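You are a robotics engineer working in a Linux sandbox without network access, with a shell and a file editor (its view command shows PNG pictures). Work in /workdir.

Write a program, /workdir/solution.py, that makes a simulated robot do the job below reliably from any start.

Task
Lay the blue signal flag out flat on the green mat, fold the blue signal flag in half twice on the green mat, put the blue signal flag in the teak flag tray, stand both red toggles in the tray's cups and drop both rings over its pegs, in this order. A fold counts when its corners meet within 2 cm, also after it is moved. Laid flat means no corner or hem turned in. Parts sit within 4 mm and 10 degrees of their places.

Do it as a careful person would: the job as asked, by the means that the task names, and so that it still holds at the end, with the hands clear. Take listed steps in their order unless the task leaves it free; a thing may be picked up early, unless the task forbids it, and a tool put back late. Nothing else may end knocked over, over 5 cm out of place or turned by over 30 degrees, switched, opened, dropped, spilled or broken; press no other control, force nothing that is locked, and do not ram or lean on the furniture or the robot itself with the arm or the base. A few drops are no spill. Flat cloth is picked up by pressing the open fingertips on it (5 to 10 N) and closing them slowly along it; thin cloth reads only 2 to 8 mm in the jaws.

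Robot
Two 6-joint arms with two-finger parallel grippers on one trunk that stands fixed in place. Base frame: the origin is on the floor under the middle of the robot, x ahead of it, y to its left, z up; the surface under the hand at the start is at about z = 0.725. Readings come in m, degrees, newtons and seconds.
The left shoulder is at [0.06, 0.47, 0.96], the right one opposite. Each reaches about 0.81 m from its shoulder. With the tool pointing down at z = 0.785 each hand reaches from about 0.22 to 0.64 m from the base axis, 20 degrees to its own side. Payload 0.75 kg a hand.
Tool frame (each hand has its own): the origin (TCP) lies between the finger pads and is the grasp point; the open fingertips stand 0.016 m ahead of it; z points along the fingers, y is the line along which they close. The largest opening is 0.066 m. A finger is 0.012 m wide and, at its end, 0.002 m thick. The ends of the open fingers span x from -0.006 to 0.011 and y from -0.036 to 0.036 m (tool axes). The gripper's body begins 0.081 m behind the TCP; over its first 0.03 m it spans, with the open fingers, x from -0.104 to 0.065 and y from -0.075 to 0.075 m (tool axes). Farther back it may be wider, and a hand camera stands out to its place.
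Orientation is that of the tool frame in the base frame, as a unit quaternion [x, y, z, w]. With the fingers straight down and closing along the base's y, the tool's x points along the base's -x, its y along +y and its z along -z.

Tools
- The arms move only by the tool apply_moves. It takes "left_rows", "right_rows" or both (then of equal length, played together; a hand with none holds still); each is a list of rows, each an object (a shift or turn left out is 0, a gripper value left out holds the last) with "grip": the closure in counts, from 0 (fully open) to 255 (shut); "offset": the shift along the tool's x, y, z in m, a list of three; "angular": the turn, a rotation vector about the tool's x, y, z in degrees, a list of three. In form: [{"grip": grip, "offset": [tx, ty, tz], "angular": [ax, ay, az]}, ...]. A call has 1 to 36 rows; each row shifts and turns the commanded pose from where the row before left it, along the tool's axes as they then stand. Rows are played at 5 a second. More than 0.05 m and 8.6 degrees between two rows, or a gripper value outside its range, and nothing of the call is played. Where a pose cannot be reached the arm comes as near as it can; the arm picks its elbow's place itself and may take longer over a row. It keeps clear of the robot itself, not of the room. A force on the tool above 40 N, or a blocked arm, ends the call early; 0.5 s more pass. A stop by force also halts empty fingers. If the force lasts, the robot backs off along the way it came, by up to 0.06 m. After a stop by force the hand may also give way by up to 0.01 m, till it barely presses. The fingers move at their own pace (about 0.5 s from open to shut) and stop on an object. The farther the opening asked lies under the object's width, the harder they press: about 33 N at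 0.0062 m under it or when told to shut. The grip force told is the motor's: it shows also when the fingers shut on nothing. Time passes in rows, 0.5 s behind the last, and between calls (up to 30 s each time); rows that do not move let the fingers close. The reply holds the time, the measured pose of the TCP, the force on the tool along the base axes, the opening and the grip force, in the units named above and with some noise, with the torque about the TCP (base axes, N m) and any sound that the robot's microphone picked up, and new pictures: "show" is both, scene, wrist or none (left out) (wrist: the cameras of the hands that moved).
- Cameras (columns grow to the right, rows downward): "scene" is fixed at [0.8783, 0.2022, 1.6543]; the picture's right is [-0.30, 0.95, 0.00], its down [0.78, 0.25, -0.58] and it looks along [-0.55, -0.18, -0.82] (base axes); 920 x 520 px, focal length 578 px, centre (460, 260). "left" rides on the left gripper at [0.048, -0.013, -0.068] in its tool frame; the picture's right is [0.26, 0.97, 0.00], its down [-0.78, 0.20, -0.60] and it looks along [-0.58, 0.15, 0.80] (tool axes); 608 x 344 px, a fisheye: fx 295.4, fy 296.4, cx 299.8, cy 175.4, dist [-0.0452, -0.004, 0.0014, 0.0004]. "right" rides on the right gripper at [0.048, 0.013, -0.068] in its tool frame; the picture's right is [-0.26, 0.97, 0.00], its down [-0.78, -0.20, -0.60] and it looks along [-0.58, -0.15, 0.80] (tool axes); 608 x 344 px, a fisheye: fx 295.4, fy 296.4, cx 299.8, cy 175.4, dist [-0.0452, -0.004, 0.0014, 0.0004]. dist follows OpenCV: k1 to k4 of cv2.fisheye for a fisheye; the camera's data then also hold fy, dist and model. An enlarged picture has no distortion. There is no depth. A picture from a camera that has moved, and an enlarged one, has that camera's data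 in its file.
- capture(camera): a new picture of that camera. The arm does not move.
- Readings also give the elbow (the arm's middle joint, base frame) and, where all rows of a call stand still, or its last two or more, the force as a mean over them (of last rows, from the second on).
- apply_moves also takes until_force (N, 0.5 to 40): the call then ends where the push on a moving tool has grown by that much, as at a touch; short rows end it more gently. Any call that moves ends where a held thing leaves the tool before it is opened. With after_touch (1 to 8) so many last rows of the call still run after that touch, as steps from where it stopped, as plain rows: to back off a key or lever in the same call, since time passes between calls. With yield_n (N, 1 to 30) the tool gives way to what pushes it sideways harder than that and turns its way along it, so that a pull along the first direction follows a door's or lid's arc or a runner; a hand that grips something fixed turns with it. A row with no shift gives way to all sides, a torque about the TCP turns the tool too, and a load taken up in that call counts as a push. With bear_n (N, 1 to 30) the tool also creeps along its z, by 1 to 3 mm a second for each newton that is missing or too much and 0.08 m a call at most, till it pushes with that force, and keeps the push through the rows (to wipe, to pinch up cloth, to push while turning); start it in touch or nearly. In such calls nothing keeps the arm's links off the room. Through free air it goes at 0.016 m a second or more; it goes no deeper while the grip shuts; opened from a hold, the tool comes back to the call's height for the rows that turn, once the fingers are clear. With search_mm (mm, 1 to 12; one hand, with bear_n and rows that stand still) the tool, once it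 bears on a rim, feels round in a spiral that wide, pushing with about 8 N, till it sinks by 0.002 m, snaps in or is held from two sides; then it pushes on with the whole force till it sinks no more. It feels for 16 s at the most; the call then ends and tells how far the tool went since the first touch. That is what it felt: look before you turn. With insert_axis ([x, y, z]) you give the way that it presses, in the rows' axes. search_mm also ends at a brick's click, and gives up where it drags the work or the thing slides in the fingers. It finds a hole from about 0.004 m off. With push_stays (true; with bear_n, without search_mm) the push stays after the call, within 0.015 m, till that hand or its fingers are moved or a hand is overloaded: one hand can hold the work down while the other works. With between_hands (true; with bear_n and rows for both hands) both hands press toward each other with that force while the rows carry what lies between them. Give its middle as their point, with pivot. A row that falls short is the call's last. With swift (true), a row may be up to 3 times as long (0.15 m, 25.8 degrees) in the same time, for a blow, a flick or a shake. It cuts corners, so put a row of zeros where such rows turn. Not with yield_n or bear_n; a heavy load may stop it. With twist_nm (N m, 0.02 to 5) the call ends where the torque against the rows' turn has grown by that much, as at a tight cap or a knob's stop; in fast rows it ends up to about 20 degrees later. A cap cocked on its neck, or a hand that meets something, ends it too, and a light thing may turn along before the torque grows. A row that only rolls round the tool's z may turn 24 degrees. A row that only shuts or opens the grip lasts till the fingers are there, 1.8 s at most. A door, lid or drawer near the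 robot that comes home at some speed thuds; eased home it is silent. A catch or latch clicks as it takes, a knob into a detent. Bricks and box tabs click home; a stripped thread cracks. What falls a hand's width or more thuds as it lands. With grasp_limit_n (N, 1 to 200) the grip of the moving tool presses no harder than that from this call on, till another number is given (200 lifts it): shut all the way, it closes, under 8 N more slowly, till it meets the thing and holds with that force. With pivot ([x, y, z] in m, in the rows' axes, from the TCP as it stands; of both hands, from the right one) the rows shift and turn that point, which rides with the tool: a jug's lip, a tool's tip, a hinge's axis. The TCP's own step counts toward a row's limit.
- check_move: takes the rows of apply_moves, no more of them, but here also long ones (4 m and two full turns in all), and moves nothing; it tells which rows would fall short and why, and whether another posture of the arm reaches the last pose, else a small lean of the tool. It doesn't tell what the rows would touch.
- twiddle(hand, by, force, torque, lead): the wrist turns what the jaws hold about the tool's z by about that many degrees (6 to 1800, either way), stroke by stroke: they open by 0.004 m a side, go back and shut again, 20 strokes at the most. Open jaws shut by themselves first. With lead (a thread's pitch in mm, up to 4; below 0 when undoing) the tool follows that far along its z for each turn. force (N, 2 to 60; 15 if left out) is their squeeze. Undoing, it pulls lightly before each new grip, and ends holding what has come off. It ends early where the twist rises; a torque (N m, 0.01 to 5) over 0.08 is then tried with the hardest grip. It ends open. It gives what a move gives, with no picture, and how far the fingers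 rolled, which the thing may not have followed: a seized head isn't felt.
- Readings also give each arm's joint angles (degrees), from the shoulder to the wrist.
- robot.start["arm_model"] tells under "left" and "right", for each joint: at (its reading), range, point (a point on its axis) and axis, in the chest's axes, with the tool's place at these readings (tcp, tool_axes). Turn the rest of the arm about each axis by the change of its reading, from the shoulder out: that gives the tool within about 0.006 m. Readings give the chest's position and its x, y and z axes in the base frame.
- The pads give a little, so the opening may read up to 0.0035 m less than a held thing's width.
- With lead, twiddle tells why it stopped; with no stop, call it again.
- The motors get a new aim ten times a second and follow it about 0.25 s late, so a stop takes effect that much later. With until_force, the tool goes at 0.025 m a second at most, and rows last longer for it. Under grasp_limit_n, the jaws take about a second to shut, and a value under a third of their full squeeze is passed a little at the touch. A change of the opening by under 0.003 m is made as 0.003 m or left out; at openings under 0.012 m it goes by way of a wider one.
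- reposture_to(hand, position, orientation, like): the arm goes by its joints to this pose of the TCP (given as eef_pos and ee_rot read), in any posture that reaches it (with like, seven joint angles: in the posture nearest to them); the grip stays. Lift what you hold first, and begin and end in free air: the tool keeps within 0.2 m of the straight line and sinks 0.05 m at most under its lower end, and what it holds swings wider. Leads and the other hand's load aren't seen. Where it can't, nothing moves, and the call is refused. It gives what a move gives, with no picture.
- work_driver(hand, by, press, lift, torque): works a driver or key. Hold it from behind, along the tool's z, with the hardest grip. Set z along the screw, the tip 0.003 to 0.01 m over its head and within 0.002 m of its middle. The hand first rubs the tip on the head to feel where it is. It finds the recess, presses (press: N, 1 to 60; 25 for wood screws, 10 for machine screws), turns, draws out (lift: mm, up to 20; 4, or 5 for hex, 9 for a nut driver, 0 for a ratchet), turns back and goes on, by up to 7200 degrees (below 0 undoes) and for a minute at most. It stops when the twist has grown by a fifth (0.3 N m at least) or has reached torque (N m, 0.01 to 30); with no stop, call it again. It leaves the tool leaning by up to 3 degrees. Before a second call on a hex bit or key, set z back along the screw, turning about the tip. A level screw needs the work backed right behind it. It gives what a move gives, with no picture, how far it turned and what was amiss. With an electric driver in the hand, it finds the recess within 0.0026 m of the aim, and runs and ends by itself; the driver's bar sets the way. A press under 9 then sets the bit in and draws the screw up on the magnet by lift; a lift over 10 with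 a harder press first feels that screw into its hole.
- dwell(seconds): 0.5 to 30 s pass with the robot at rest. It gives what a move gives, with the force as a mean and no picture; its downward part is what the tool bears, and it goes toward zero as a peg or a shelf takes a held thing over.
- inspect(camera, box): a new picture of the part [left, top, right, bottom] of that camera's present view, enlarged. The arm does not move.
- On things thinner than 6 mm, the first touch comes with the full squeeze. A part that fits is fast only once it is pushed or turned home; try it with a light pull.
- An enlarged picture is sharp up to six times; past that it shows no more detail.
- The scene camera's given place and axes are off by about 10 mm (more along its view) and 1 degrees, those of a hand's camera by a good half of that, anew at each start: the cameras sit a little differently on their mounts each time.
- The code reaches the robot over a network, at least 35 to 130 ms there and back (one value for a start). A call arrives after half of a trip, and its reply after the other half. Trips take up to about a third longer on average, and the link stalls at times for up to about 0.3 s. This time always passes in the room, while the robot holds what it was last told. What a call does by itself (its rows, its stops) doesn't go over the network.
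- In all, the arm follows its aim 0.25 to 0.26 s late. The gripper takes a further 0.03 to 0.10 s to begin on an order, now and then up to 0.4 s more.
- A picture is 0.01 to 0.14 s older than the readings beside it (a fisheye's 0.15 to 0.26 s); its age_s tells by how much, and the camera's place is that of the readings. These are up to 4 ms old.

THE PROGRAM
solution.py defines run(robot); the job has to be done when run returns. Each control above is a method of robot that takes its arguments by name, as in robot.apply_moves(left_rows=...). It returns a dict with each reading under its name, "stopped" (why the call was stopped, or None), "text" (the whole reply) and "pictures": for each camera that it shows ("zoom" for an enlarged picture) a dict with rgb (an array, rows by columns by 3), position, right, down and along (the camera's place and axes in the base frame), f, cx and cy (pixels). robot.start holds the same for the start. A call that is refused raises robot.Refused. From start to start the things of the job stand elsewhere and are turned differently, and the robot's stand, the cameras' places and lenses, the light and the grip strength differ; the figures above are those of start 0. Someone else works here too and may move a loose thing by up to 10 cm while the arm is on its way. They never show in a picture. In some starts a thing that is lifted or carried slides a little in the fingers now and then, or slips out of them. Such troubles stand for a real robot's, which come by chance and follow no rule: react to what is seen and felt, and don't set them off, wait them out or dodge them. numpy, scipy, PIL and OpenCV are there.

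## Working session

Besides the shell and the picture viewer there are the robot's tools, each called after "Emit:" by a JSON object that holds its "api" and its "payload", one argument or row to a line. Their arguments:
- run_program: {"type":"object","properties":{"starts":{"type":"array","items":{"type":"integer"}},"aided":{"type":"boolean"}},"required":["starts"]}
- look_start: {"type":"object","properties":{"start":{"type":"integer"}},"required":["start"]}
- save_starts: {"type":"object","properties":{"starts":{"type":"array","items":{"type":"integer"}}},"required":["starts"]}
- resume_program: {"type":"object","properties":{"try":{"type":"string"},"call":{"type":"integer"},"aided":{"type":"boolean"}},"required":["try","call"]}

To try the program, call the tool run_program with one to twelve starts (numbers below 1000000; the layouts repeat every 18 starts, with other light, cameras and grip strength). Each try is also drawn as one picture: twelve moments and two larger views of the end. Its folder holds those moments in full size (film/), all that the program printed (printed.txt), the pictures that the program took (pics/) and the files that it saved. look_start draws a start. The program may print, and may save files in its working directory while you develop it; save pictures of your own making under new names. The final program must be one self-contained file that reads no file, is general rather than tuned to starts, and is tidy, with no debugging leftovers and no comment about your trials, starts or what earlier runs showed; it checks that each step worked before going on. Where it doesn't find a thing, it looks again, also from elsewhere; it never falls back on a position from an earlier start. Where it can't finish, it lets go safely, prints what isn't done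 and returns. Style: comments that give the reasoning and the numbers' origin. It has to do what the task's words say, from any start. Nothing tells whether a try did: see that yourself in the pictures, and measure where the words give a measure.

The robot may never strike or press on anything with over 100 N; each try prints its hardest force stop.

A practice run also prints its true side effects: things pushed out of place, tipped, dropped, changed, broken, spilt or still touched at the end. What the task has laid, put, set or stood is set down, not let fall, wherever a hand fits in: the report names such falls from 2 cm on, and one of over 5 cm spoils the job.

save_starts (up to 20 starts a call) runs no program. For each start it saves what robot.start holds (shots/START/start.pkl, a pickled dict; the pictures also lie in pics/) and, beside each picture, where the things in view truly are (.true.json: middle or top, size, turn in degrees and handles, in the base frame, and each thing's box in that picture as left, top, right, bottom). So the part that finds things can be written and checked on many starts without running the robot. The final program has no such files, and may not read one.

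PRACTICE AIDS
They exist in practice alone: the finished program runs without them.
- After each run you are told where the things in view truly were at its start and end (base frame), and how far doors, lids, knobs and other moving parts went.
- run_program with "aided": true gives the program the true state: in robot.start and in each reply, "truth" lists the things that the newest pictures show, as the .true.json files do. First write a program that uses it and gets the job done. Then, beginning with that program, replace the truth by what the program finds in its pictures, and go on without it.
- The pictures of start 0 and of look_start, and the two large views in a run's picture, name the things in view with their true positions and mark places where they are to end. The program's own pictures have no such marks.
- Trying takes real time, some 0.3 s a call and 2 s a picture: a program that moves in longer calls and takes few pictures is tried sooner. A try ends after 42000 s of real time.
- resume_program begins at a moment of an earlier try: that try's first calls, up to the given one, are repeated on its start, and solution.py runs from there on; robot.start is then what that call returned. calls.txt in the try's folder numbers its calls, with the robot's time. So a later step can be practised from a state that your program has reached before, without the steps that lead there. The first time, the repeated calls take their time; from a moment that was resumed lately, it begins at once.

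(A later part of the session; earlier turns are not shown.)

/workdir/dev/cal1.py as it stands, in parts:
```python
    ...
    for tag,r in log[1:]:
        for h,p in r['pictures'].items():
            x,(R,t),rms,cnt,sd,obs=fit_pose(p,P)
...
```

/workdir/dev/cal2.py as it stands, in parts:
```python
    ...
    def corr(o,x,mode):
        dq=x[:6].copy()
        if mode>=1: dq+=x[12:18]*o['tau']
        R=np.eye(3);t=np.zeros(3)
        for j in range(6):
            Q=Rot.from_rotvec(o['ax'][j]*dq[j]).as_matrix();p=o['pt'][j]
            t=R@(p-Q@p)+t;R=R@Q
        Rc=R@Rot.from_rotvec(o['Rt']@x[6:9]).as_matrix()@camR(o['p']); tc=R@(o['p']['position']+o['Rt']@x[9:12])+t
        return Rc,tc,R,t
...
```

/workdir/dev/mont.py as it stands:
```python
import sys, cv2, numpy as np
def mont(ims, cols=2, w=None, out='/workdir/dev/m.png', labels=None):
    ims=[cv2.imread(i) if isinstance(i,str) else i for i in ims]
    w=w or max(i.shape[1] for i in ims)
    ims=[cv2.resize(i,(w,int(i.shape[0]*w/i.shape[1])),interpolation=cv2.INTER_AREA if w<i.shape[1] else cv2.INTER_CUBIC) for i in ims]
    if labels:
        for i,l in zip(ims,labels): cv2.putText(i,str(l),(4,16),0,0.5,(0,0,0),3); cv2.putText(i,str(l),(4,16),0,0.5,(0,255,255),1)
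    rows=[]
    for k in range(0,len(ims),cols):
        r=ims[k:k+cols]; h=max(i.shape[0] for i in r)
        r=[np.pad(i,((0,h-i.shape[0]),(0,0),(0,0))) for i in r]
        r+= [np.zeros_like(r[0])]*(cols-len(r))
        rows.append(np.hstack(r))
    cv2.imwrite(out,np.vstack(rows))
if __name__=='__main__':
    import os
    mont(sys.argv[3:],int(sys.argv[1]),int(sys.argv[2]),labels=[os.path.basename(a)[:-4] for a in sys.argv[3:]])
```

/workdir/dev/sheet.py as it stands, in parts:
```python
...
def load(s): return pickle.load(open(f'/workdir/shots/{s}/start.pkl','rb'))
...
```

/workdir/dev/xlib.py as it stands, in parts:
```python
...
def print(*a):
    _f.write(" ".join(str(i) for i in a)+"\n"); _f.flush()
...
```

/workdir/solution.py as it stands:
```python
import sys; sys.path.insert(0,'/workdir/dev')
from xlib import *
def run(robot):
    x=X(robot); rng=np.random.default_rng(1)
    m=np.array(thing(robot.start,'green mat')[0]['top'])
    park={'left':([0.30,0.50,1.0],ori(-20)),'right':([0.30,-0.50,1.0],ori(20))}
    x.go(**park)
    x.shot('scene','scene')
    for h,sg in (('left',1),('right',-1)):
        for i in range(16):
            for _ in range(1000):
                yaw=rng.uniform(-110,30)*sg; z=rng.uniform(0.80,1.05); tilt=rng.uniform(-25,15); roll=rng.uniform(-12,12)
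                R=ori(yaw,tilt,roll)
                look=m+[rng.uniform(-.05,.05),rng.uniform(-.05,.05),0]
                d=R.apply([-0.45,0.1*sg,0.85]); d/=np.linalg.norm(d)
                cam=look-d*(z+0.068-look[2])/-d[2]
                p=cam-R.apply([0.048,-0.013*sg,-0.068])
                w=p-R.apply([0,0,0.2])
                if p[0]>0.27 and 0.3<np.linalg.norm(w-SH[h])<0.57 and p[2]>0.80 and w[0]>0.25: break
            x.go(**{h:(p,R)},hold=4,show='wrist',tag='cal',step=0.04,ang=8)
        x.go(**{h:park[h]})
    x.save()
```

```bash
mkdir -p /workdir/src; cd /workdir/src; cat > 00_head.py <<'E'
"""Spread and fold the signal flag, stow it in the tray, then stow toggles and rings."""
import itertools

import cv2
import numpy as np
from scipy import ndimage
from scipy.optimize import least_squares
from scipy.spatial.transform import Rotation

TABLE = 0.725                      # height of the table top, from the job sheet
MAT = np.array([0.38, 0.46])       # the green mat, measured: depth and width
TIP = 0.016                        # the fingertips stand this far ahead of the TCP
JAW = 0.066                        # largest opening
UP = np.array([0.0, 0.0, 1.0])


class Trouble(Exception):
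    """A step did not work and the program has no further way to try it."""
E
cat > 10_geom.py <<'E'
# ---------------------------------------------------------------- geometry

def unit(v):
    v = np.asarray(v, float)
    return v / (np.linalg.norm(v, axis=-1, keepdims=True) + 1e-12)


def turn(rotvec):
    return cv2.Rodrigues(np.asarray(rotvec, float))[0]


def rotvec(R):
    return Rotation.from_matrix(R).as_rotvec()


def frame(R, p):
    T = np.eye(4)
    T[:3, :3], T[:3, 3] = R, p
    return T


def inverse(T):
    return frame(T[:3, :3].T, -T[:3, :3].T @ T[:3, 3])


def apply(T, points):
    return np.asarray(points, float) @ T[:3, :3].T + T[:3, 3]


def nudge(six):
    """A small rigid motion: rotation vector, then shift."""
    return frame(turn(six[:3]), six[3:])


def shifted(T, shift):
    return frame(T[:3, :3], T[:3, 3] + shift)


def between(A, B, s):
    """The pose a share s of the way from A to B."""
    R = A[:3, :3] @ turn(s * rotvec(A[:3, :3].T @ B[:3, :3]))
    return frame(R, (1 - s) * A[:3, 3] + s * B[:3, 3])


def heading(degrees):
    a = np.radians(degrees)
    return np.array([np.cos(a), np.sin(a), 0.0])


def bearing(v):
    return np.degrees(np.arctan2(v[1], v[0]))


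def wrapped(degrees, period=360.0):
    return (degrees + period / 2) % period - period / 2


def at(xy, z):
    return np.array([xy[0], xy[1], z], float)


def attitude(yaw, lean=0.0, roll=0.0):
    """Tool axes for fingers that point down and lean toward the bearing yaw.

    The jaws close square to that bearing, and the hand camera looks along it.
    """
    fingers_down = np.diag([-1.0, 1.0, -1.0])
    return Rotation.from_euler("ZYX", [yaw, -lean, roll], degrees=True).as_matrix() @ fingers_down


def tips_at(point, R):
    """The tool pose that puts the middle of the fingertips on a point."""
    return frame(R, np.asarray(point, float) - TIP * R[:, 2])


def tips_of(T):
    return T[:3, 3] + TIP * T[:3, 2]


# ---------------------------------------------------------------- pictures

class View:
    """A picture with its lens and the camera's calibrated pose."""

    def __init__(self, picture, owner, joints=None):
        self.rgb = np.asarray(picture["rgb"])
        self.focal = np.array([picture["f"], picture.get("fy", picture["f"])])
        self.centre = np.array([picture["cx"], picture["cy"]]) - 0.5
        self.dist = picture["dist"] if picture.get("model") == "fisheye" else None
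        u, _, v = np.linalg.svd(np.array([picture[k] for k in ("right", "down", "along")]).T)
        self.told = frame(u @ v, picture["position"])
        self.owner, self.joints = owner, joints
        self.place()

    def place(self):
        self.pose = self.owner.camera_pose(self.told, self.joints)
        self.eye = self.pose[:3, 3]

    def _bend(self, angle):
        return 1 + sum(k * angle ** (2 * i + 2) for i, k in enumerate(self.dist))

    def own_rays(self, pixels):
        xy = (np.asarray(pixels, float) - self.centre) / self.focal
        if self.dist is None:
            return unit(np.concatenate([xy, np.ones_like(xy[..., :1])], -1))
        angle = bent = np.linalg.norm(xy, axis=-1, keepdims=True)
        for _ in range(8):
            angle = bent / self._bend(angle)
        return np.concatenate([unit(xy) * np.sin(angle), np.cos(angle)], -1)

    def rays(self, pixels):
        return self.own_rays(pixels) @ self.pose[:3, :3].T

    def on_level(self, pixels, z):
        d = self.rays(pixels)
        return self.eye + d * (z - self.eye[2]) / np.minimum(d[..., 2:], -1e-3)

    def pixels(self, points):
        c = apply(inverse(self.pose), points)
        if self.dist is None:
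            return c[..., :2] / np.maximum(c[..., 2:], 1e-3) * self.focal + self.centre
        angle = np.arctan2(np.linalg.norm(c[..., :2], axis=-1, keepdims=True), c[..., 2:])
        return unit(c[..., :2]) * angle * self._bend(angle) * self.focal + self.centre

    def shows(self, points, margin=0):
        p = self.pixels(points)
        size = np.array(self.rgb.shape[1::-1])
        return np.all((p >= margin) & (p <= size - 1 - margin), axis=-1)


class Plan:
    """A picture redrawn as seen from straight above, on the level z."""

    def __init__(self, view, middle, half, z, step=0.001):
        self.step, self.z = step, z
        self.origin = np.asarray(middle[:2], float) - half
        n = np.round(2 * np.broadcast_to(half, 2) / step).astype(int) + 1
        grid = np.stack(np.meshgrid(np.arange(n[0]), np.arange(n[1])), -1)
        self.points = self.world(grid)
        p = view.pixels(self.points).astype(np.float32)
        self.rgb = cv2.remap(view.rgb, p[..., 0], p[..., 1], cv2.INTER_LINEAR)

    def world(self, cells):
        xy = np.asarray(cells, float) * self.step + self.origin
        return np.concatenate([xy, np.full_like(xy[..., :1], self.z)], -1)

    def cells(self, points):
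        return (np.asarray(points, float)[..., :2] - self.origin) / self.step


def sample(image, pixels):
    """Bilinear values of an image at pixel positions."""
    where = [pixels[..., 1], pixels[..., 0]]
    if image.ndim == 2:
        return ndimage.map_coordinates(image, where, order=1, mode="nearest")
    return np.stack([sample(image[..., k], pixels) for k in range(image.shape[2])], -1)


def smooth(rgb, sigma=1.0):
    return cv2.GaussianBlur(rgb.astype(np.float32), (0, 0), sigma)


def edges(grey, least):
    """Sub-pixel edge points of a smooth image, with normals toward the brighter side."""
    gx, gy = cv2.Sobel(grey, cv2.CV_32F, 1, 0) / 8, cv2.Sobel(grey, cv2.CV_32F, 0, 1) / 8
    slope = np.hypot(gx, gy)
    v, u = np.nonzero(slope > least)
    p, n, here = np.c_[u, v].astype(float), unit(np.c_[gx[v, u], gy[v, u]]), slope[v, u]
    a, b = sample(slope, p - n), sample(slope, p + n)
    crest = (here >= a) & (here > b)
    p += n * (0.5 * (a - b) / np.minimum(a + b - 2 * here, -1e-6))[:, None]
    return p[crest], n[crest]


def blobs(mask, least=1):
    """The connected parts of a mask with at least so many pixels, largest first."""
    _, labels, stats, _ = cv2.connectedComponentsWithStats(mask.astype(np.uint8))
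    area = stats[:, cv2.CC_STAT_AREA]
    return [labels == i for i in np.argsort(-area) if i > 0 and area[i] >= least]


def disc(radius):
    return cv2.getStructuringElement(cv2.MORPH_ELLIPSE, (2 * radius + 1, 2 * radius + 1))


def opened(mask, radius):
    return cv2.morphologyEx(mask.astype(np.uint8), cv2.MORPH_OPEN, disc(radius)) > 0


def closed(mask, radius):
    return cv2.morphologyEx(mask.astype(np.uint8), cv2.MORPH_CLOSE, disc(radius)) > 0


def grown(mask, radius):
    return cv2.dilate(mask.astype(np.uint8), disc(radius)) > 0


def channels(rgb):
    return np.moveaxis(np.asarray(rgb, np.float32) + 1, -1, 0)


# Colours are told by ratios of the channels, which hold under any brightness.
def is_green(rgb):
    r, g, b = channels(rgb)
    return (g > 1.15 * r) & (g > 1.08 * b) & (g > 30)


def is_blue(rgb):
    r, g, b = channels(rgb)
    return (b > 1.9 * r) & (b > 1.5 * g) & (b > 40)


def is_red(rgb):
    r, g, b = channels(rgb)
    return (r > 2.0 * g) & (r > 1.8 * b) & (g < 1.45 * b + 6) & (r > 50)
E
cat > 20_arm.py <<'E'
# ---------------------------------------------------------------- arms and cameras

class SceneCamera:
    name = "scene"

    def __init__(self):
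        self.mount = np.zeros(6)

    def camera_pose(self, told, joints):
        return told @ nudge(self.mount)


class Arm:
    """One arm: its kinematics, its calibration and the pose last commanded.

    The readings come from the motors, so the true pose is that of joints which
    stand off by small constant angles. All callers work in true poses.
    """

    def __init__(self, name, start):
        self.name, self.side = name, 1 if name == "left" else -1
        model = start["arm_model"][name]
        self.real = [j for j, axis in enumerate(model["axis"]) if np.any(axis)]
        chest = frame(np.array(start["chest axes"]).T, start["chest position"])
        self.axes = unit(np.array(model["axis"])[self.real] @ chest[:3, :3].T)
        self.points = apply(chest, np.array(model["point"])[self.real])
        self.zero = np.radians(model["at"])[self.real]
        self.limits = np.radians(model["range"])[self.real]
        u, _, v = np.linalg.svd(np.array(model["tool_axes"]).T)
        self.home = chest @ frame(u @ v, model["tcp"])
        self.shoulder = self.points[1]
        self.offsets, self.mount = np.zeros(6), np.zeros(6)
        self.read(start)
        self.command, self.grip = self.told, 0.0

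    def read(self, reply):
        def get(key):
            return reply[f"{self.name}_{key}"]
        self.told = frame(Rotation.from_quat(get("ee_rot")).as_matrix(), get("eef_pos"))
        self.joints = np.radians(get("joint angles"))[self.real]
        self.width, self.force = get("grip_width"), np.array(get("ft_force"))

    def chain(self, q):
        """Tool pose, joint axes and a point on each axis at the joint angles q."""
        T, axes, points = np.eye(4), [], []
        for axis, point, angle in zip(self.axes, self.points, q - self.zero):
            axes.append(T[:3, :3] @ axis)
            points.append(T[:3, :3] @ point + T[:3, 3])
            R = turn(axis * angle)
            T = T @ frame(R, point - R @ point)
        return T @ self.home, np.array(axes), np.array(points)

    def solve(self, goal, q=None):
        """Joint angles for a tool pose by damped Newton steps, and whether they reach it."""
        q = np.array(self.joints if q is None else q)
        for _ in range(60):
            T, axes, points = self.chain(q)
            # 0.2 m, the hand's length, weighs turns against shifts.
            miss = np.r_[goal[:3, 3] - T[:3, 3], 0.2 * rotvec(goal[:3, :3] @ T[:3, :3].T)]
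            if np.linalg.norm(miss) < 1e-4:
                return q, True
            J = np.c_[np.cross(axes, T[:3, 3] - points), 0.2 * axes].T
            step = np.linalg.solve(J.T @ J + 1e-5 * np.eye(6), J.T @ miss)
            q = np.clip(q + step * min(1, 0.3 / np.abs(step).max()), *self.limits.T)
        return q, False

    def error(self, q):
        """What turns a pose as read at the joint angles q into the true one."""
        return self.chain(q + self.offsets)[0] @ inverse(self.chain(q)[0])

    def camera_pose(self, told, joints):
        return self.error(joints) @ told @ nudge(self.mount)

    @property
    def pose(self):
        return self.error(self.joints) @ self.told

    def as_read(self, goal):
        """The reading at which the tool truly has the pose goal."""
        return inverse(self.error(self.solve(goal)[0] - self.offsets)) @ goal

    def outward(self, point):
        return bearing(np.asarray(point)[:2] - self.shoulder[:2])

    def stretch(self, goal):
        """Distance from shoulder to wrist; the arm is straight at 0.606 m."""
        return np.linalg.norm(goal[:3, 3] - 0.2 * goal[:3, 2] - self.shoulder)


class Rig:
    """Both arms and the three cameras behind the robot's calls."""

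    def __init__(self, robot):
        self.robot = robot
        self.left, self.right = self.arms = [Arm(n, robot.start) for n in ("left", "right")]
        self.scene = SceneCamera()
        self.reply = robot.start

    def take(self, reply):
        self.reply = reply
        for arm in self.arms:
            arm.read(reply)
        return reply

    def look(self, camera, box=None):
        if box is None:
            picture = self.robot.capture(camera=camera.name)["pictures"][camera.name]
        else:
            box = [int(round(b)) for b in box]
            picture = self.robot.inspect(camera=camera.name, box=box)["pictures"]["zoom"]
        return View(picture, camera, getattr(camera, "joints", None))

    def play(self, tracks, grips=None, **options):
        """Command each arm through its list of poses (as read), one row a pose."""
        count = len(next(iter(tracks.values())))
        for first in range(0, count, 36):
            rows = {}
            for arm, track in tracks.items():
                rows[arm.name + "_rows"] = out = []
                for i in range(first, min(first + 36, count)):
                    step = inverse(arm.command) @ track[i]
                    arm.command = track[i]
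                    out.append({"offset": step[:3, 3].round(6).tolist(),
                                "angular": np.degrees(rotvec(step[:3, :3])).round(4).tolist()})
                    if grips and arm in grips:
                        arm.grip = out[-1]["grip"] = float(grips[arm][i])
            reply = self.take(self.robot.apply_moves(**rows, **options))
            if reply["stopped"]:
                for arm in tracks:
                    arm.command = arm.told
                break
        return reply

    def move(self, paths, speed=0.2, rest=0, **options):
        """Move through true poses, the arms in step; speed is in m/s."""
        paths = {arm: [arm.as_read(T) for T in (path if isinstance(path, list) else [path])]
                 for arm, path in paths.items()}
        return self.follow(paths, speed, rest, **options)

    def follow(self, paths, speed, rest=0, **options):
        tracks = {arm: [arm.command] for arm in paths}
        for goals in zip(*paths.values()):
            legs = [(track[-1], goal) for track, goal in zip(tracks.values(), goals)]
            # Five rows a second, and under the 8.6 degrees that a row may turn.
            n = int(np.ceil(max(max(np.linalg.norm(B[:3, 3] - A[:3, 3]) * 5 / speed,
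                                    np.linalg.norm(rotvec(A[:3, :3].T @ B[:3, :3])) / 0.14, 1)
                                for A, B in legs)))
            for track, (A, B) in zip(tracks.values(), legs):
                track += [between(A, B, (i + 1) / n) for i in range(n)]
        return self.play({arm: t[1:] + t[-1:] * rest for arm, t in tracks.items()}, **options)

    def set_jaws(self, widths, rows=1, rest=1, **options):
        """Bring the jaws to these openings in so many rows."""
        grips = {arm: np.r_[np.linspace(arm.grip, 255 * (1 - w / JAW), rows + 1)[1:],
                            [255 * (1 - w / JAW)] * rest] for arm, w in widths.items()}
        return self.play({arm: [arm.command] * (rows + rest) for arm in widths}, grips, **options)
E
cat > 30_calib.py <<'E'
# ---------------------------------------------------------------- calibration on the mat

# The corner of each open fingertip that is nearest to the hand camera, in tool axes.
TIP_CORNERS = np.array([[0.006, -0.034, TIP], [0.006, 0.034, TIP]])
# The part of a hand camera's picture that holds both fingertips.
TIP_BOX = [165, 0, 445, 240]


class Mat:
    """The mat's rectangle: middle x, y and turn. Its axes are ahead and to the left."""

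    def __init__(self, x, y, yaw):
        self.place = np.array([x, y, yaw], float)

    @property
    def pose(self):
        return frame(turn(UP * self.place[2]), at(self.place, TABLE))

    @property
    def corners(self):
        signs = np.array([[-1, -1], [1, -1], [1, 1], [-1, 1]])
        return apply(self.pose, np.c_[signs * MAT / 2, np.zeros(4)])


def find_mat(view):
    """The mat as the smallest rectangle round its green, or None."""
    plan = Plan(view, (0.5, 0.0), np.array([0.35, 0.6]), TABLE, 0.003)
    rgb = smooth(plan.rgb)
    parts = blobs(closed(opened(is_green(rgb), 1) | is_blue(rgb), 3))
    if not parts:
        return None
    green = plan.points[parts[0] & is_green(rgb)][:, :2].astype(np.float32)
    if len(green) < 1000:
        return None
    middle, size, angle = cv2.minAreaRect(green)
    if np.abs(np.sort(size) - MAT).max() > 0.06:
        return None
    return Mat(*middle, np.radians(wrapped(angle + (90 if size[0] > size[1] else 0), 180)))


class MatEdges:
    """The points of one picture where green borders on the grey table."""

    def __init__(self, view):
        self.view = view
        rgb = smooth(view.rgb)
        p, n = edges(rgb[..., 0] + rgb[..., 2], 6)
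        inside, outside = sample(rgb, p - 3.5 * n), sample(rgb, p + 3.5 * n)
        gain = outside[:, 1] / (inside[:, 1] + 1)
        keep = (is_green(inside) & (outside.max(1) < 1.35 * outside.min(1))
                & (gain > 1.15) & (gain < 2.1))
        self.p, self.n = p[keep][::3], n[keep][::3]
        self.rays = view.own_rays(self.p)
        self.side = np.full(len(self.p), -1)

    def angles(self, corners):
        """The angle by which each point's ray misses each side of the mat."""
        a = apply(inverse(self.view.pose), corners)
        return self.rays @ unit(np.cross(a, np.roll(a, -1, 0))).T

    def match(self, corners, tolerance):
        """Give each point the side of the mat that it runs along, if it is near enough."""
        here, out, along = (self.view.on_level(self.p + d, TABLE)
                            for d in (0, self.n, self.n[:, ::-1] * [-1, 1]))
        sides = np.roll(corners, -1, 0) - corners
        reach = (here @ sides.T - np.sum(corners * sides, 1)) / np.sum(sides ** 2, 1)
        fits = ((np.abs(unit(along - here) @ unit(sides).T) > 0.93) & (np.abs(reach - 0.5) < 0.6)
                & ((out - here) @ np.cross(sides, UP).T > 0))
        miss = np.where(fits, np.abs(self.angles(corners)), np.inf)
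        self.side = np.where(miss.min(1, initial=np.inf) < tolerance, miss.argmin(1), -1)

    def misses(self, corners):
        used = self.side >= 0
        return self.angles(corners)[used, self.side[used]] * 300       # in pixels of a hand camera


def find_fingertips(view):
    """Pixels of the two fingertip corners: the black fingers' extremes up and inward."""
    value = smooth(view.rgb).max(2)
    height, width = value.shape
    black = np.percentile(value, 10)
    tips = []
    for finger in blobs(opened(value < 2.0 * black + 10, 1), value.size // 100)[:2]:
        v, u = np.nonzero(finger)
        inward = 1 if u.mean() < width / 2 else -1
        way = unit([0.6 * inward, -1])
        best = np.argmax(u * way[0] + v * way[1])
        tips.append((u[best], v[best]))
    if len(tips) < 2:
        return None
    return np.array(sorted(tips), float)


def adjust(rig, mat, seen, fingertips):
    """Fit the mat's place, the joint offsets and the camera mounts to all that was seen."""
    # Each unknown with how far it is expected to be off (m and radians); the
    # figures for joints and mounts follow the robot's data sheet.
    hand_mount = [0.012] * 3 + [0.006] * 3
    unknowns = [(mat, "place", [1.0] * 3), (rig.scene, "mount", [0.02] * 3 + [0.012] * 3)]
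    for arm in rig.arms:
        unknowns += [(arm, "offsets", [0.015] * 3 + [0.04] * 3), (arm, "mount", hand_mount)]
    spread = np.concatenate([s for _, _, s in unknowns])
    guess = np.r_[mat.place, np.zeros(len(spread) - 3)]

    def misses(x):
        rest = x * spread + guess
        for owner, name, s in unknowns:
            setattr(owner, name, rest[:len(s)])
            rest = rest[len(s):]
        corners, out = mat.corners, [x]
        for e in seen:
            e.view.place()
            # Play in the joints moves a whole picture, so its points count as a few only.
            out.append(e.misses(corners) * 0.5)
        for view, tool, pixels in fingertips:
            camera = inverse(tool) @ view.told @ nudge(view.owner.mount)
            ahead = unit(apply(inverse(camera), TIP_CORNERS))
            out.append(np.tile((ahead - view.own_rays(pixels)).ravel() * 300, 4))
        return np.concatenate(out)

    x = (np.concatenate([getattr(o, n) for o, n, _ in unknowns]) - guess) / spread
    for tolerance in (0.16, 0.06, 0.02, 0.008):
        misses(x)
        for e in seen:
            e.match(mat.corners, tolerance)
        x = least_squares(misses, x, loss="soft_l1", x_scale="jac", max_nfev=12).x
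    misses(x)


# Poses from which the left hand looks at the mat (the right one mirrors them):
# x, y from the mat's middle line, z, yaw, lean, roll. They differ in every joint,
# so that each joint's offset shows, and they span the places where the hand works.
CALIBRATION_POSES = [
    (0.32, 0.17, 1.00, -10, -15, 0),
    (0.29, 0.16, 0.85, 20, -5, -15),
    (0.30, 0.20, 0.84, -40, 20, 5),
    (0.42, 0.18, 0.85, -125, 0, 0),
    (0.46, 0.21, 0.97, -95, -15, -10),
    (0.45, 0.36, 0.90, -115, 5, 15),
    (0.30, 0.38, 0.85, -65, 10, -10),
]


def calibrate(rig):
    """Find the mat, and with it the true poses of both hands and of all cameras."""
    scene = View(rig.robot.start["pictures"]["scene"], rig.scene)
    mat = find_mat(scene)
    seen, fingertips = [MatEdges(scene)], []
    for x, y, z, yaw, lean, roll in CALIBRATION_POSES:
        poses = {arm: frame(attitude(arm.side * yaw, lean, arm.side * roll),
                            [x, mat.place[1] + arm.side * y, z]) for arm in rig.arms}
        reply = rig.move(poses, rest=3, show="wrist")
        seen += [MatEdges(View(reply["pictures"][arm.name], arm, arm.joints)) for arm in rig.arms]
        if (x, y) == CALIBRATION_POSES[1][:2]:
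            for arm in rig.arms:
                view = rig.look(arm, TIP_BOX)
                pixels = find_fingertips(view)
                if pixels is not None:
                    fingertips.append((view, arm.told, pixels))
    return mat, seen, fingertips
E
cat > /workdir/dev/build.py <<'E'
"""build.py [experiment.py]: solution.py = src/*.py (+ dev helpers + experiment)"""
import sys,glob
s='\n\n'.join(open(f).read() for f in sorted(glob.glob('/workdir/src/*.py')))
open('/workdir/dev/sol.py','w').write(s)
if len(sys.argv)>1: s+='\n\n'+open('/workdir/dev/devtools.py').read()+'\n\n'+open(sys.argv[1]).read()
open('/workdir/solution.py','w').write(s)
compile(s,'solution.py','exec')
E
cat > /workdir/dev/devtools.py <<'E'
import pickle, os, time, traceback
np.set_printoptions(suppress=True,linewidth=200,precision=4)
_f=open("log.txt","w")
def log(*a):
    _f.write(" ".join(str(i) for i in a)+"\n"); _f.flush()
def thing(r,name): return [t for t in r.get('truth',[]) if t['name']==name]
def logflag(rig,tag=''):
    f=thing(rig.reply,'blue signal flag')
    if f: f=f[0]; log('   flag',tag,f['own_corners'],'open',f['lies_open'],'top',f['top_z'])
    return f
def logarm(rig,tag,arms=None):
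    for a in arms or rig.arms:
        log(f"{tag:9s}{a.name[0]} t{rig.reply['t']:.1f} tip",tips_of(a.pose).round(4),'err',((a.told-a.command)[:3,3]*1000).round(1),'F',a.force,'w',a.width,rig.reply[a.name+'_grasp_force'],rig.reply['stopped'] or '')
def save_cal(rig,mat,name='cal.pkl'):
    pickle.dump(dict(mat=mat.place,scene=rig.scene.mount,arms={a.name:(a.offsets,a.mount,a.command,a.grip) for a in rig.arms}),open(name,'wb'))
def load_cal(rig,name,cmd=False):
    d=pickle.load(open(name,'rb')); rig.scene.mount=d['scene']
    for a in rig.arms:
        a.offsets,a.mount=d['arms'][a.name][:2]
        if cmd: a.command,a.grip=d['arms'][a.name][2:]
    return Mat(*d['mat'])
E
cat > /workdir/dev/x1.py <<'E'
class Rec:
    def __init__(s,robot): s._r=robot; s.start=robot.start; s.Refused=robot.Refused; s.calls=[]
    def __getattr__(s,n):
        def f(**k):
            r=getattr(s._r,n)(**k); s.calls.append((n,k,r)); return r
        return f
def run(robot):
    robot=Rec(robot)
    rig=Rig(robot)
    calibrate(rig)
    pickle.dump((robot.start,robot.calls),open('rec.pkl','wb'))
E
cd /workdir; python3 dev/build.py dev/x1.py; cd dev; python3 -c "
from sol import *
import pickle,json
for s in range(18):
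    st=pickle.load(open(f'../shots/{s}/start.pkl','rb'))
    m=find_mat(View(st['pictures']['scene'],SceneCamera()))
    a=Arm('left',st)
    print(s,None if m is None else m.place.round(3),json.load(open(f'../shots/{s}/pics/000_scene.true.json'))['things'][1]['top'],st['left_eef_pos'],st['right_eef_pos'],np.abs(a.chain(a.joints)[0]-a.told).max().round(4))
"
```

```text
0 [0.418 0.003 0.   ] [0.415, 0.005, 0.725] [0.3357, 0.1138, 0.9947] [0.3274, -0.134, 1.008] 0.0025
1 [ 0.438 -0.024  0.014] [0.465, -0.045, 0.725] [0.2775, 0.086, 1.0533] [0.407, -0.2765, 0.9928] 0.0026
2 [0.417 0.048 0.   ] [0.415, 0.055, 0.725] [0.3945, 0.2243, 0.9693] [0.3325, -0.1216, 1.0474] 0.0013
3 [ 0.432 -0.039  0.   ] [0.415, -0.045, 0.725] [0.3433, 0.0848, 0.9703] [0.4206, -0.3268, 0.9978] 0.0009
4 [ 0.409 -0.037  0.   ] [0.415, -0.045, 0.725] [0.2835, 0.0632, 1.0445] [0.3422, -0.2404, 1.0602] 0.0009
5 [ 0.416 -0.054  0.   ] [0.415, -0.045, 0.725] [0.3415, 0.0924, 0.9955] [0.3732, -0.1892, 1.0008] 0.0008
6 [ 0.405 -0.053 -0.009] [0.415, -0.045, 0.725] [0.3434, 0.0865, 1.0046] [0.3495, -0.2298, 1.0317] 0.0012
7 [0.445 0.054 0.007] [0.415, 0.055, 0.725] [0.3166, 0.1598, 1.0372] [0.3402, -0.098, 1.0258] 0.0014
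8 [ 0.421 -0.042 -0.009] [0.415, -0.045, 0.725] [0.3507, 0.0471, 0.9684] [0.3481, -0.2799, 0.9993] 0.0009
9 [0.441 0.08  0.   ] [0.415, 0.055, 0.725] [0.3289, 0.1309, 1.0207] [0.3294, -0.1309, 1.0397] 0.0009
10 [ 0.399 -0.071  0.   ] [0.415, -0.045, 0.725] [0.3529, 0.0348, 1.0343] [0.4608, -0.3368, 1.0021] 0.0015
11 [0.393 0.052 0.   ] [0.415, 0.055, 0.725] [0.3329, 0.1199, 0.9798] [0.3327, -0.1211, 1.0168] 0.0012
12 [ 0.406  0.105 -0.013] [0.415, 0.105, 0.725] [0.467, 0.3181, 0.965] [0.341, -0.0944, 0.9759] 0.0009
13 [ 0.421 -0.036 -0.014] [0.415, -0.045, 0.725] [0.3445, 0.0801, 0.9772] [0.4491, -0.3155, 1.0252] 0.0013
14 [ 0.468 -0.1   -0.009] [0.465, -0.095, 0.725] [0.3512, 0.0483, 1.031] [0.3817, -0.2717, 1.0339] 0.0012
15 [ 0.424 -0.058  0.023] [0.415, -0.045, 0.725] [0.3496, 0.0565, 0.982] [0.4108, -0.2558, 0.9636] 0.0011
16 [ 0.421  0.11  -0.011] [0.415, 0.105, 0.725] [0.3705, 0.1946, 1.0303] [0.3365, -0.1111, 1.0425] 0.0013
17 [ 0.399 -0.042 -0.019] [0.415, -0.045, 0.725] [0.347, 0.0704, 1.0379] [0.4671, -0.3187, 0.9862] 0.0007
```

Emit:
{"api": "run_program", "payload": {
  "starts": [0,7,10,12,14,5]
}}

```text
start 0: the program ran to its end; ended at 18 s after 9 calls; force stops 0; side effects: none; picture: runs/004_start0/film.png
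truly, at the start (base frame, m): blue signal flag middle [0.416, 0.02, 0.732], its own corners [[0.277, 0.141, 0.725], [0.268, -0.113, 0.736], [0.568, -0.105, 0.725], [0.572, 0.09, 0.727]], 63% lying open; green mat top [0.415, 0.005, 0.725], turned -90.0 degrees; teak flag tray inside top [0.408, -0.359, 0.731], turned -66.0 degrees; teak flag tray middle [0.385, -0.369, 0.741], turned -66.0 degrees; flag toggle middle [0.268, 0.445, 0.747], turned 27.0 degrees; halyard ring middle [0.282, 0.4, 0.735], turned -65.0 degrees; flag toggle middle [0.329, 0.341, 0.756], turned -42.0 degrees; halyard ring middle [0.374, 0.336, 0.737], turned -177.0 degrees; toggle board middle [0.314, 0.325, 0.733], turned -98.0 degrees
truly, at the end (base frame, m): blue signal flag middle [0.416, 0.02, 0.732], its own corners [[0.277, 0.141, 0.725], [0.268, -0.113, 0.736], [0.568, -0.105, 0.725], [0.572, 0.09, 0.727]], 63% lying open; green mat top [0.415, 0.005, 0.725], turned -90.0 degrees; teak flag tray inside top [0.408, -0.359, 0.731], turned -66.0 degrees; teak flag tray middle [0.385, -0.369, 0.741], turned -66.0 degrees; flag toggle middle [0.268, 0.445, 0.747], turned 27.0 degrees; halyard ring middle [0.282, 0.4, 0.735], turned -65.0 degrees; flag toggle middle [0.329, 0.341, 0.756], turned -42.0 degrees; halyard ring middle [0.374, 0.336, 0.737], turned -177.0 degrees; toggle board middle [0.314, 0.325, 0.733], turned -98.0 degrees

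start 7: the program ran to its end; ended at 18 s after 9 calls; force stops 0; side effects: none; picture: runs/004_start7/film.png
truly, at the start (base frame, m): blue signal flag middle [0.416, 0.07, 0.733], its own corners [[0.277, 0.192, 0.725], [0.267, -0.061, 0.735], [0.565, -0.05, 0.743], [0.572, 0.14, 0.727]], 62% lying open; green mat top [0.415, 0.055, 0.725], turned -90.0 degrees; teak flag tray inside top [0.468, -0.207, 0.731], turned -70.0 degrees; teak flag tray middle [0.445, -0.216, 0.741], turned -70.0 degrees; flag toggle middle [0.323, 0.516, 0.747], turned -12.0 degrees; halyard ring middle [0.268, 0.481, 0.728], turned -68.0 degrees; flag toggle middle [0.355, 0.326, 0.756], turned 142.0 degrees; halyard ring middle [0.403, 0.383, 0.737], turned -159.0 degrees; toggle board middle [0.352, 0.358, 0.733], turned -88.0 degrees
truly, at the end (base frame, m): blue signal flag middle [0.416, 0.07, 0.733], its own corners [[0.277, 0.192, 0.725], [0.267, -0.061, 0.735], [0.565, -0.05, 0.743], [0.572, 0.14, 0.727]], 62% lying open; green mat top [0.415, 0.055, 0.725], turned -90.0 degrees; teak flag tray inside top [0.468, -0.207, 0.731], turned -70.0 degrees; teak flag tray middle [0.445, -0.216, 0.741], turned -70.0 degrees; flag toggle middle [0.323, 0.516, 0.747], turned -12.0 degrees; halyard ring middle [0.268, 0.481, 0.728], turned -68.0 degrees; flag toggle middle [0.355, 0.326, 0.756], turned 142.0 degrees; halyard ring middle [0.403, 0.383, 0.737], turned -159.0 degrees; toggle board middle [0.352, 0.358, 0.733], turned -88.0 degrees

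start 10: the program ran to its end; ended at 19 s after 9 calls; force stops 0; side effects: none; picture: runs/004_start10/film.png
truly, at the start (base frame, m): blue signal flag middle [0.416, -0.03, 0.732], its own corners [[0.277, 0.091, 0.725], [0.268, -0.163, 0.736], [0.568, -0.155, 0.725], [0.572, 0.04, 0.727]], 63% lying open; green mat top [0.415, -0.045, 0.725], turned -90.0 degrees; teak flag tray inside top [0.389, -0.426, 0.731], turned -88.0 degrees; teak flag tray middle [0.364, -0.427, 0.741], turned -88.0 degrees; flag toggle middle [0.379, 0.378, 0.747], turned 138.0 degrees; halyard ring middle [0.304, 0.405, 0.728], turned 136.0 degrees; flag toggle middle [0.424, 0.211, 0.756], turned 82.0 degrees; halyard ring middle [0.333, 0.211, 0.744], turned -73.0 degrees; toggle board middle [0.354, 0.251, 0.733], turned -73.0 degrees
truly, at the end (base frame, m): blue signal flag middle [0.416, -0.03, 0.732], its own corners [[0.277, 0.091, 0.725], [0.268, -0.163, 0.736], [0.568, -0.155, 0.725], [0.572, 0.04, 0.727]], 63% lying open; green mat top [0.415, -0.045, 0.725], turned -90.0 degrees; teak flag tray inside top [0.389, -0.426, 0.731], turned -88.0 degrees; teak flag tray middle [0.364, -0.427, 0.741], turned -88.0 degrees; flag toggle middle [0.379, 0.378, 0.747], turned 138.0 degrees; halyard ring middle [0.304, 0.405, 0.728], turned 136.0 degrees; flag toggle middle [0.424, 0.211, 0.756], turned 82.0 degrees; halyard ring middle [0.333, 0.211, 0.744], turned -73.0 degrees; toggle board middle [0.354, 0.251, 0.733], turned -73.0 degrees

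start 12: the program ran to its end; ended at 17 s after 9 calls; force stops 0; side effects: none; picture: runs/004_start12/film.png
truly, at the start (base frame, m): blue signal flag middle [0.416, 0.12, 0.732], its own corners [[0.277, 0.241, 0.725], [0.268, -0.013, 0.736], [0.568, -0.005, 0.725], [0.572, 0.19, 0.727]], 63% lying open; green mat top [0.415, 0.105, 0.725], turned -90.0 degrees; teak flag tray inside top [0.432, -0.278, 0.731], turned -93.0 degrees; teak flag tray middle [0.407, -0.277, 0.741], turned -93.0 degrees; flag toggle middle [0.259, 0.498, 0.747], turned 37.0 degrees; halyard ring middle [0.362, 0.527, 0.728], turned -75.0 degrees; flag toggle middle [0.326, 0.372, 0.756], turned 173.0 degrees; halyard ring middle [0.32, 0.439, 0.737], turned 144.0 degrees; toggle board middle [0.35, 0.435, 0.733], turned -90.0 degrees
truly, at the end (base frame, m): blue signal flag middle [0.416, 0.12, 0.732], its own corners [[0.277, 0.241, 0.725], [0.268, -0.013, 0.736], [0.568, -0.005, 0.725], [0.572, 0.19, 0.727]], 63% lying open; green mat top [0.415, 0.105, 0.725], turned -90.0 degrees; teak flag tray inside top [0.432, -0.278, 0.731], turned -93.0 degrees; teak flag tray middle [0.407, -0.277, 0.741], turned -93.0 degrees; flag toggle middle [0.259, 0.498, 0.747], turned 37.0 degrees; halyard ring middle [0.362, 0.527, 0.728], turned -75.0 degrees; flag toggle middle [0.326, 0.372, 0.756], turned 173.0 degrees; halyard ring middle [0.32, 0.439, 0.737], turned 144.0 degrees; toggle board middle [0.35, 0.435, 0.733], turned -90.0 degrees

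start 14: the program ran to its end; ended at 18 s after 9 calls; force stops 0; side effects: none; picture: runs/004_start14/film.png
truly, at the start (base frame, m): blue signal flag middle [0.466, -0.08, 0.732], its own corners [[0.327, 0.041, 0.725], [0.318, -0.213, 0.736], [0.618, -0.205, 0.725], [0.622, -0.01, 0.727]], 63% lying open; green mat top [0.465, -0.095, 0.725], turned -90.0 degrees; teak flag tray inside top [0.493, -0.411, 0.731], turned -72.0 degrees; teak flag tray middle [0.469, -0.418, 0.741], turned -72.0 degrees; flag toggle middle [0.437, 0.36, 0.747], turned -60.0 degrees; halyard ring middle [0.351, 0.316, 0.728], turned 21.0 degrees; flag toggle middle [0.305, 0.219, 0.734], turned 82.0 degrees; halyard ring middle [0.39, 0.246, 0.741], turned 167.0 degrees; toggle board middle [0.4, 0.235, 0.733], turned -90.0 degrees
truly, at the end (base frame, m): blue signal flag middle [0.466, -0.08, 0.732], its own corners [[0.327, 0.041, 0.725], [0.318, -0.213, 0.736], [0.618, -0.205, 0.725], [0.622, -0.01, 0.727]], 63% lying open; green mat top [0.465, -0.095, 0.725], turned -90.0 degrees; teak flag tray inside top [0.493, -0.411, 0.731], turned -72.0 degrees; teak flag tray middle [0.469, -0.418, 0.741], turned -72.0 degrees; flag toggle middle [0.437, 0.36, 0.747], turned -60.0 degrees; halyard ring middle [0.351, 0.316, 0.728], turned 21.0 degrees; flag toggle middle [0.305, 0.219, 0.734], turned 82.0 degrees; halyard ring middle [0.39, 0.246, 0.741], turned 167.0 degrees; toggle board middle [0.4, 0.235, 0.733], turned -90.0 degrees

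start 5: the program ran to its end; ended at 18 s after 9 calls; force stops 0; side effects: none; picture: runs/004_start5/film.png
truly, at the start (base frame, m): blue signal flag middle [0.416, -0.03, 0.732], its own corners [[0.277, 0.091, 0.725], [0.268, -0.163, 0.736], [0.568, -0.155, 0.725], [0.572, 0.04, 0.727]], 63% lying open; green mat top [0.415, -0.045, 0.725], turned -90.0 degrees; teak flag tray inside top [0.41, -0.312, 0.731], turned -85.0 degrees; teak flag tray middle [0.385, -0.314, 0.741], turned -85.0 degrees; flag toggle middle [0.276, 0.396, 0.747], turned 141.0 degrees; halyard ring middle [0.334, 0.378, 0.728], turned -102.0 degrees; flag toggle middle [0.368, 0.281, 0.756], turned 175.0 degrees; halyard ring middle [0.416, 0.356, 0.734], turned -18.0 degrees; toggle board middle [0.35, 0.285, 0.733], turned -90.0 degrees
truly, at the end (base frame, m): blue signal flag middle [0.416, -0.03, 0.732], its own corners [[0.277, 0.091, 0.725], [0.268, -0.163, 0.736], [0.568, -0.155, 0.725], [0.572, 0.04, 0.727]], 63% lying open; green mat top [0.415, -0.045, 0.725], turned -90.0 degrees; teak flag tray inside top [0.41, -0.312, 0.731], turned -85.0 degrees; teak flag tray middle [0.385, -0.314, 0.741], turned -85.0 degrees; flag toggle middle [0.276, 0.396, 0.747], turned 141.0 degrees; halyard ring middle [0.334, 0.378, 0.728], turned -102.0 degrees; flag toggle middle [0.368, 0.281, 0.756], turned 175.0 degrees; halyard ring middle [0.416, 0.356, 0.734], turned -18.0 degrees; toggle board middle [0.35, 0.285, 0.733], turned -90.0 degrees
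```

```bash
cd /workdir/dev; cat > replay.py <<'E'
import pickle
class Replay:
    class Refused(Exception): pass
    def __init__(s,path): s.start,s.calls=pickle.load(open(path,'rb')); s.i=0
    def __getattr__(s,n):
        def f(**k):
            c=s.calls[s.i]; s.i+=1; assert c[0]==n,(c[0],n); return c[2]
        return f
E
cat > cal3.py <<'E'
import sol,time,json
from sol import *
from replay import Replay
from mont import mont
np.set_printoptions(suppress=True,linewidth=200,precision=4)
ims=[];F=[]
for s in (0,7,10,12,14,5):
    rb=Replay(f'../runs/004_start{s}/rec.pkl'); rig=Rig(rb); t0=time.time()
    mat,seen,ft=calibrate(rig); adjust(rig,mat,seen,[])
    tm=json.load(open(f'../shots/{s}/pics/000_scene.true.json'))['things'][1]['top']
    print(s,'mat err',((mat.place-[tm[0],tm[1],0])*1000).round(1),'%.1fs'%(time.time()-t0),[ '%d:%.2f'%((e.side>=0).sum(),np.sqrt(np.mean(e.misses(mat.corners)**2))) for e in seen])
    for v,tool,px in ft:
        a=v.owner; cam=inverse(tool)@v.told@nudge(a.mount); d=v.own_rays(px)@cam[:3,:3].T
        X=cam[:3,3]+d*(TIP-cam[2,3])/d[:,2:]
        print('   ',a.name[0],np.degrees(a.offsets).round(1),np.degrees(a.mount[:3]).round(1),(a.mount[3:]*1000).round(1),'tips',(X[:,:2]*1000).round(1).tolist(),'sep %.1f'%(1000*np.linalg.norm(X[0]-X[1])))
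        im=v.rgb[...,::-1].copy()
        for p in px: cv2.circle(im,tuple(int(i) for i in p),6,(0,0,255),1)
        ims.append(im)
mont(ims,6,304)
E
python3 cal3.py
```

```text
0 mat err [ 4.5  1.9 10.6] 3.6s ['287:0.06', '259:0.21', '209:0.30', '204:0.32', '212:0.39', '166:0.32', '160:0.44', '240:0.26', '221:0.16', '207:0.12', '167:0.24', '177:0.26', '143:0.61', '139:0.32', '76:0.30']
    l [ 0.3  0.3 -0.3 -1.5 -0.6 -1.9] [-0.3 -0.3 -0. ] [ 0.1  6.9 -5.8] tips [[9.0, -33.7], [48.0, -35.3]] sep 39.0
    r [ 1.5  0.7 -0.4 -3.2 -2.9 -2.3] [ 0.7  0.1 -0. ] [-2.2 -4.1  0.1] tips [[7.7, 33.5], [53.0, 37.2]] sep 45.5
7 mat err [ 1.3 -1.8 -4.8] 3.5s ['291:0.05', '256:0.29', '174:0.18', '201:0.35', '88:0.32', '164:0.20', '50:0.38', '205:0.33', '192:0.20', '199:0.27', '134:0.51', '132:0.29', '103:0.49', '69:0.49', '47:0.48']
    l [-0.2 -0.1 -0.   1.1 -0.4 -1.3] [ 0.4 -0.2  0.1] [ 0.3 -1.1 -1.4] tips [[54.9, -14.8], [8.7, 31.8]] sep 65.5
    r [-2.3  0.3 -0.6  4.4  2.8  1.5] [-0.6 -0.4 -0.1] [ 1.6 -1.2 10.2] tips [[48.7, 1.6], [38.2, 15.4]] sep 17.3
10 mat err [ 1.8  2.1 -1.5] 3.9s ['184:0.05', '198:0.25', '253:0.15', '220:0.38', '247:0.13', '176:0.44', '199:0.13', '199:0.26', '275:0.19', '215:0.34', '208:0.30', '156:0.28', '122:0.27', '68:0.22', '57:0.24']
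    l [ 2.1  0.5 -0.4 -5.8 -1.1  0.3] [-0.2  0.2  0.2] [-2.9 -3.6  0.6] tips [[55.4, 5.4], [8.0, 34.9]] sep 55.8
    r [-0.5 -0.   0.   2.1 -0.8 -1.9] [-0.4  0.3  0. ] [-0.4 -5.1 -4.8] tips [[8.2, -32.8], [50.8, 14.5]] sep 63.6
12 mat err [-7.3 -1.5 -3.4] 3.7s ['253:0.05', '275:0.56', '31:0.62', '214:0.29', '14:0.21', '189:0.32', '0:nan', '258:0.50', '1:2.44', '215:1.21', '54:0.37', '221:0.26', '45:0.27', '146:0.36', '2:1.08']
    l [ 1.   0.4 -0.5 -1.8  2.3 -3.8] [-0.   0.1  0.2] [7.4 0.1 2.9] tips [[53.3, 5.6], [7.8, 33.0]] sep 53.2
    r [ 1.2 -0.6  1.5  0.3 -1.6  2.8] [-0.9 -1.4 -0.3] [ 1.2 -2.9  4.2] tips [[48.5, 30.0], [11.5, 42.8]] sep 39.1
14 mat err [2.6 0.4 4.7] 3.7s ['238:0.05', '238:0.35', '188:0.39', '206:0.46', '166:0.26', '191:0.59', '157:0.14', '237:0.64', '237:0.69', '97:3.20', '121:1.45', '207:0.51', '133:0.48', '136:0.61', '63:0.52']
    l [ 0.1  0.5 -0.6 -1.8  1.2  0.7] [ 0.5 -0.1 -0.3] [-1.3  3.4 -3.8] tips [[55.7, -11.3], [7.2, 34.4]] sep 66.6
    r [ 0.6  0.4 -0.2 -2.3 -1.   0.8] [-0.2 -0.5 -0.2] [  0.2  -0.7 -13.3] tips [[-74.6, 31.0], [55.6, 45.8]] sep 131.0
5 mat err [4.1 0.3 2.6] 3.8s ['262:0.05', '242:0.17', '192:0.21', '208:0.15', '143:0.21', '179:0.13', '119:0.16', '219:0.17', '178:0.14', '192:0.17', '108:0.28', '172:0.24', '130:0.12', '125:0.15', '55:0.09']
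    l [ 0.9  0.4 -0.5 -2.5 -0.5 -0.9] [0.2 0.1 0.1] [ 1.1 -2.3  2.9] tips [[49.5, -35.8], [9.4, -34.0]] sep 40.1
numpy/_core/fromnumeric.py:3860: RuntimeWarning: Mean of empty slice.
  return _methods._mean(a, axis=axis, dtype=dtype,
numpy/_core/_methods.py:144: RuntimeWarning: invalid value encountered in scalar divide
  ret = ret.dtype.type(ret / rcount)
```

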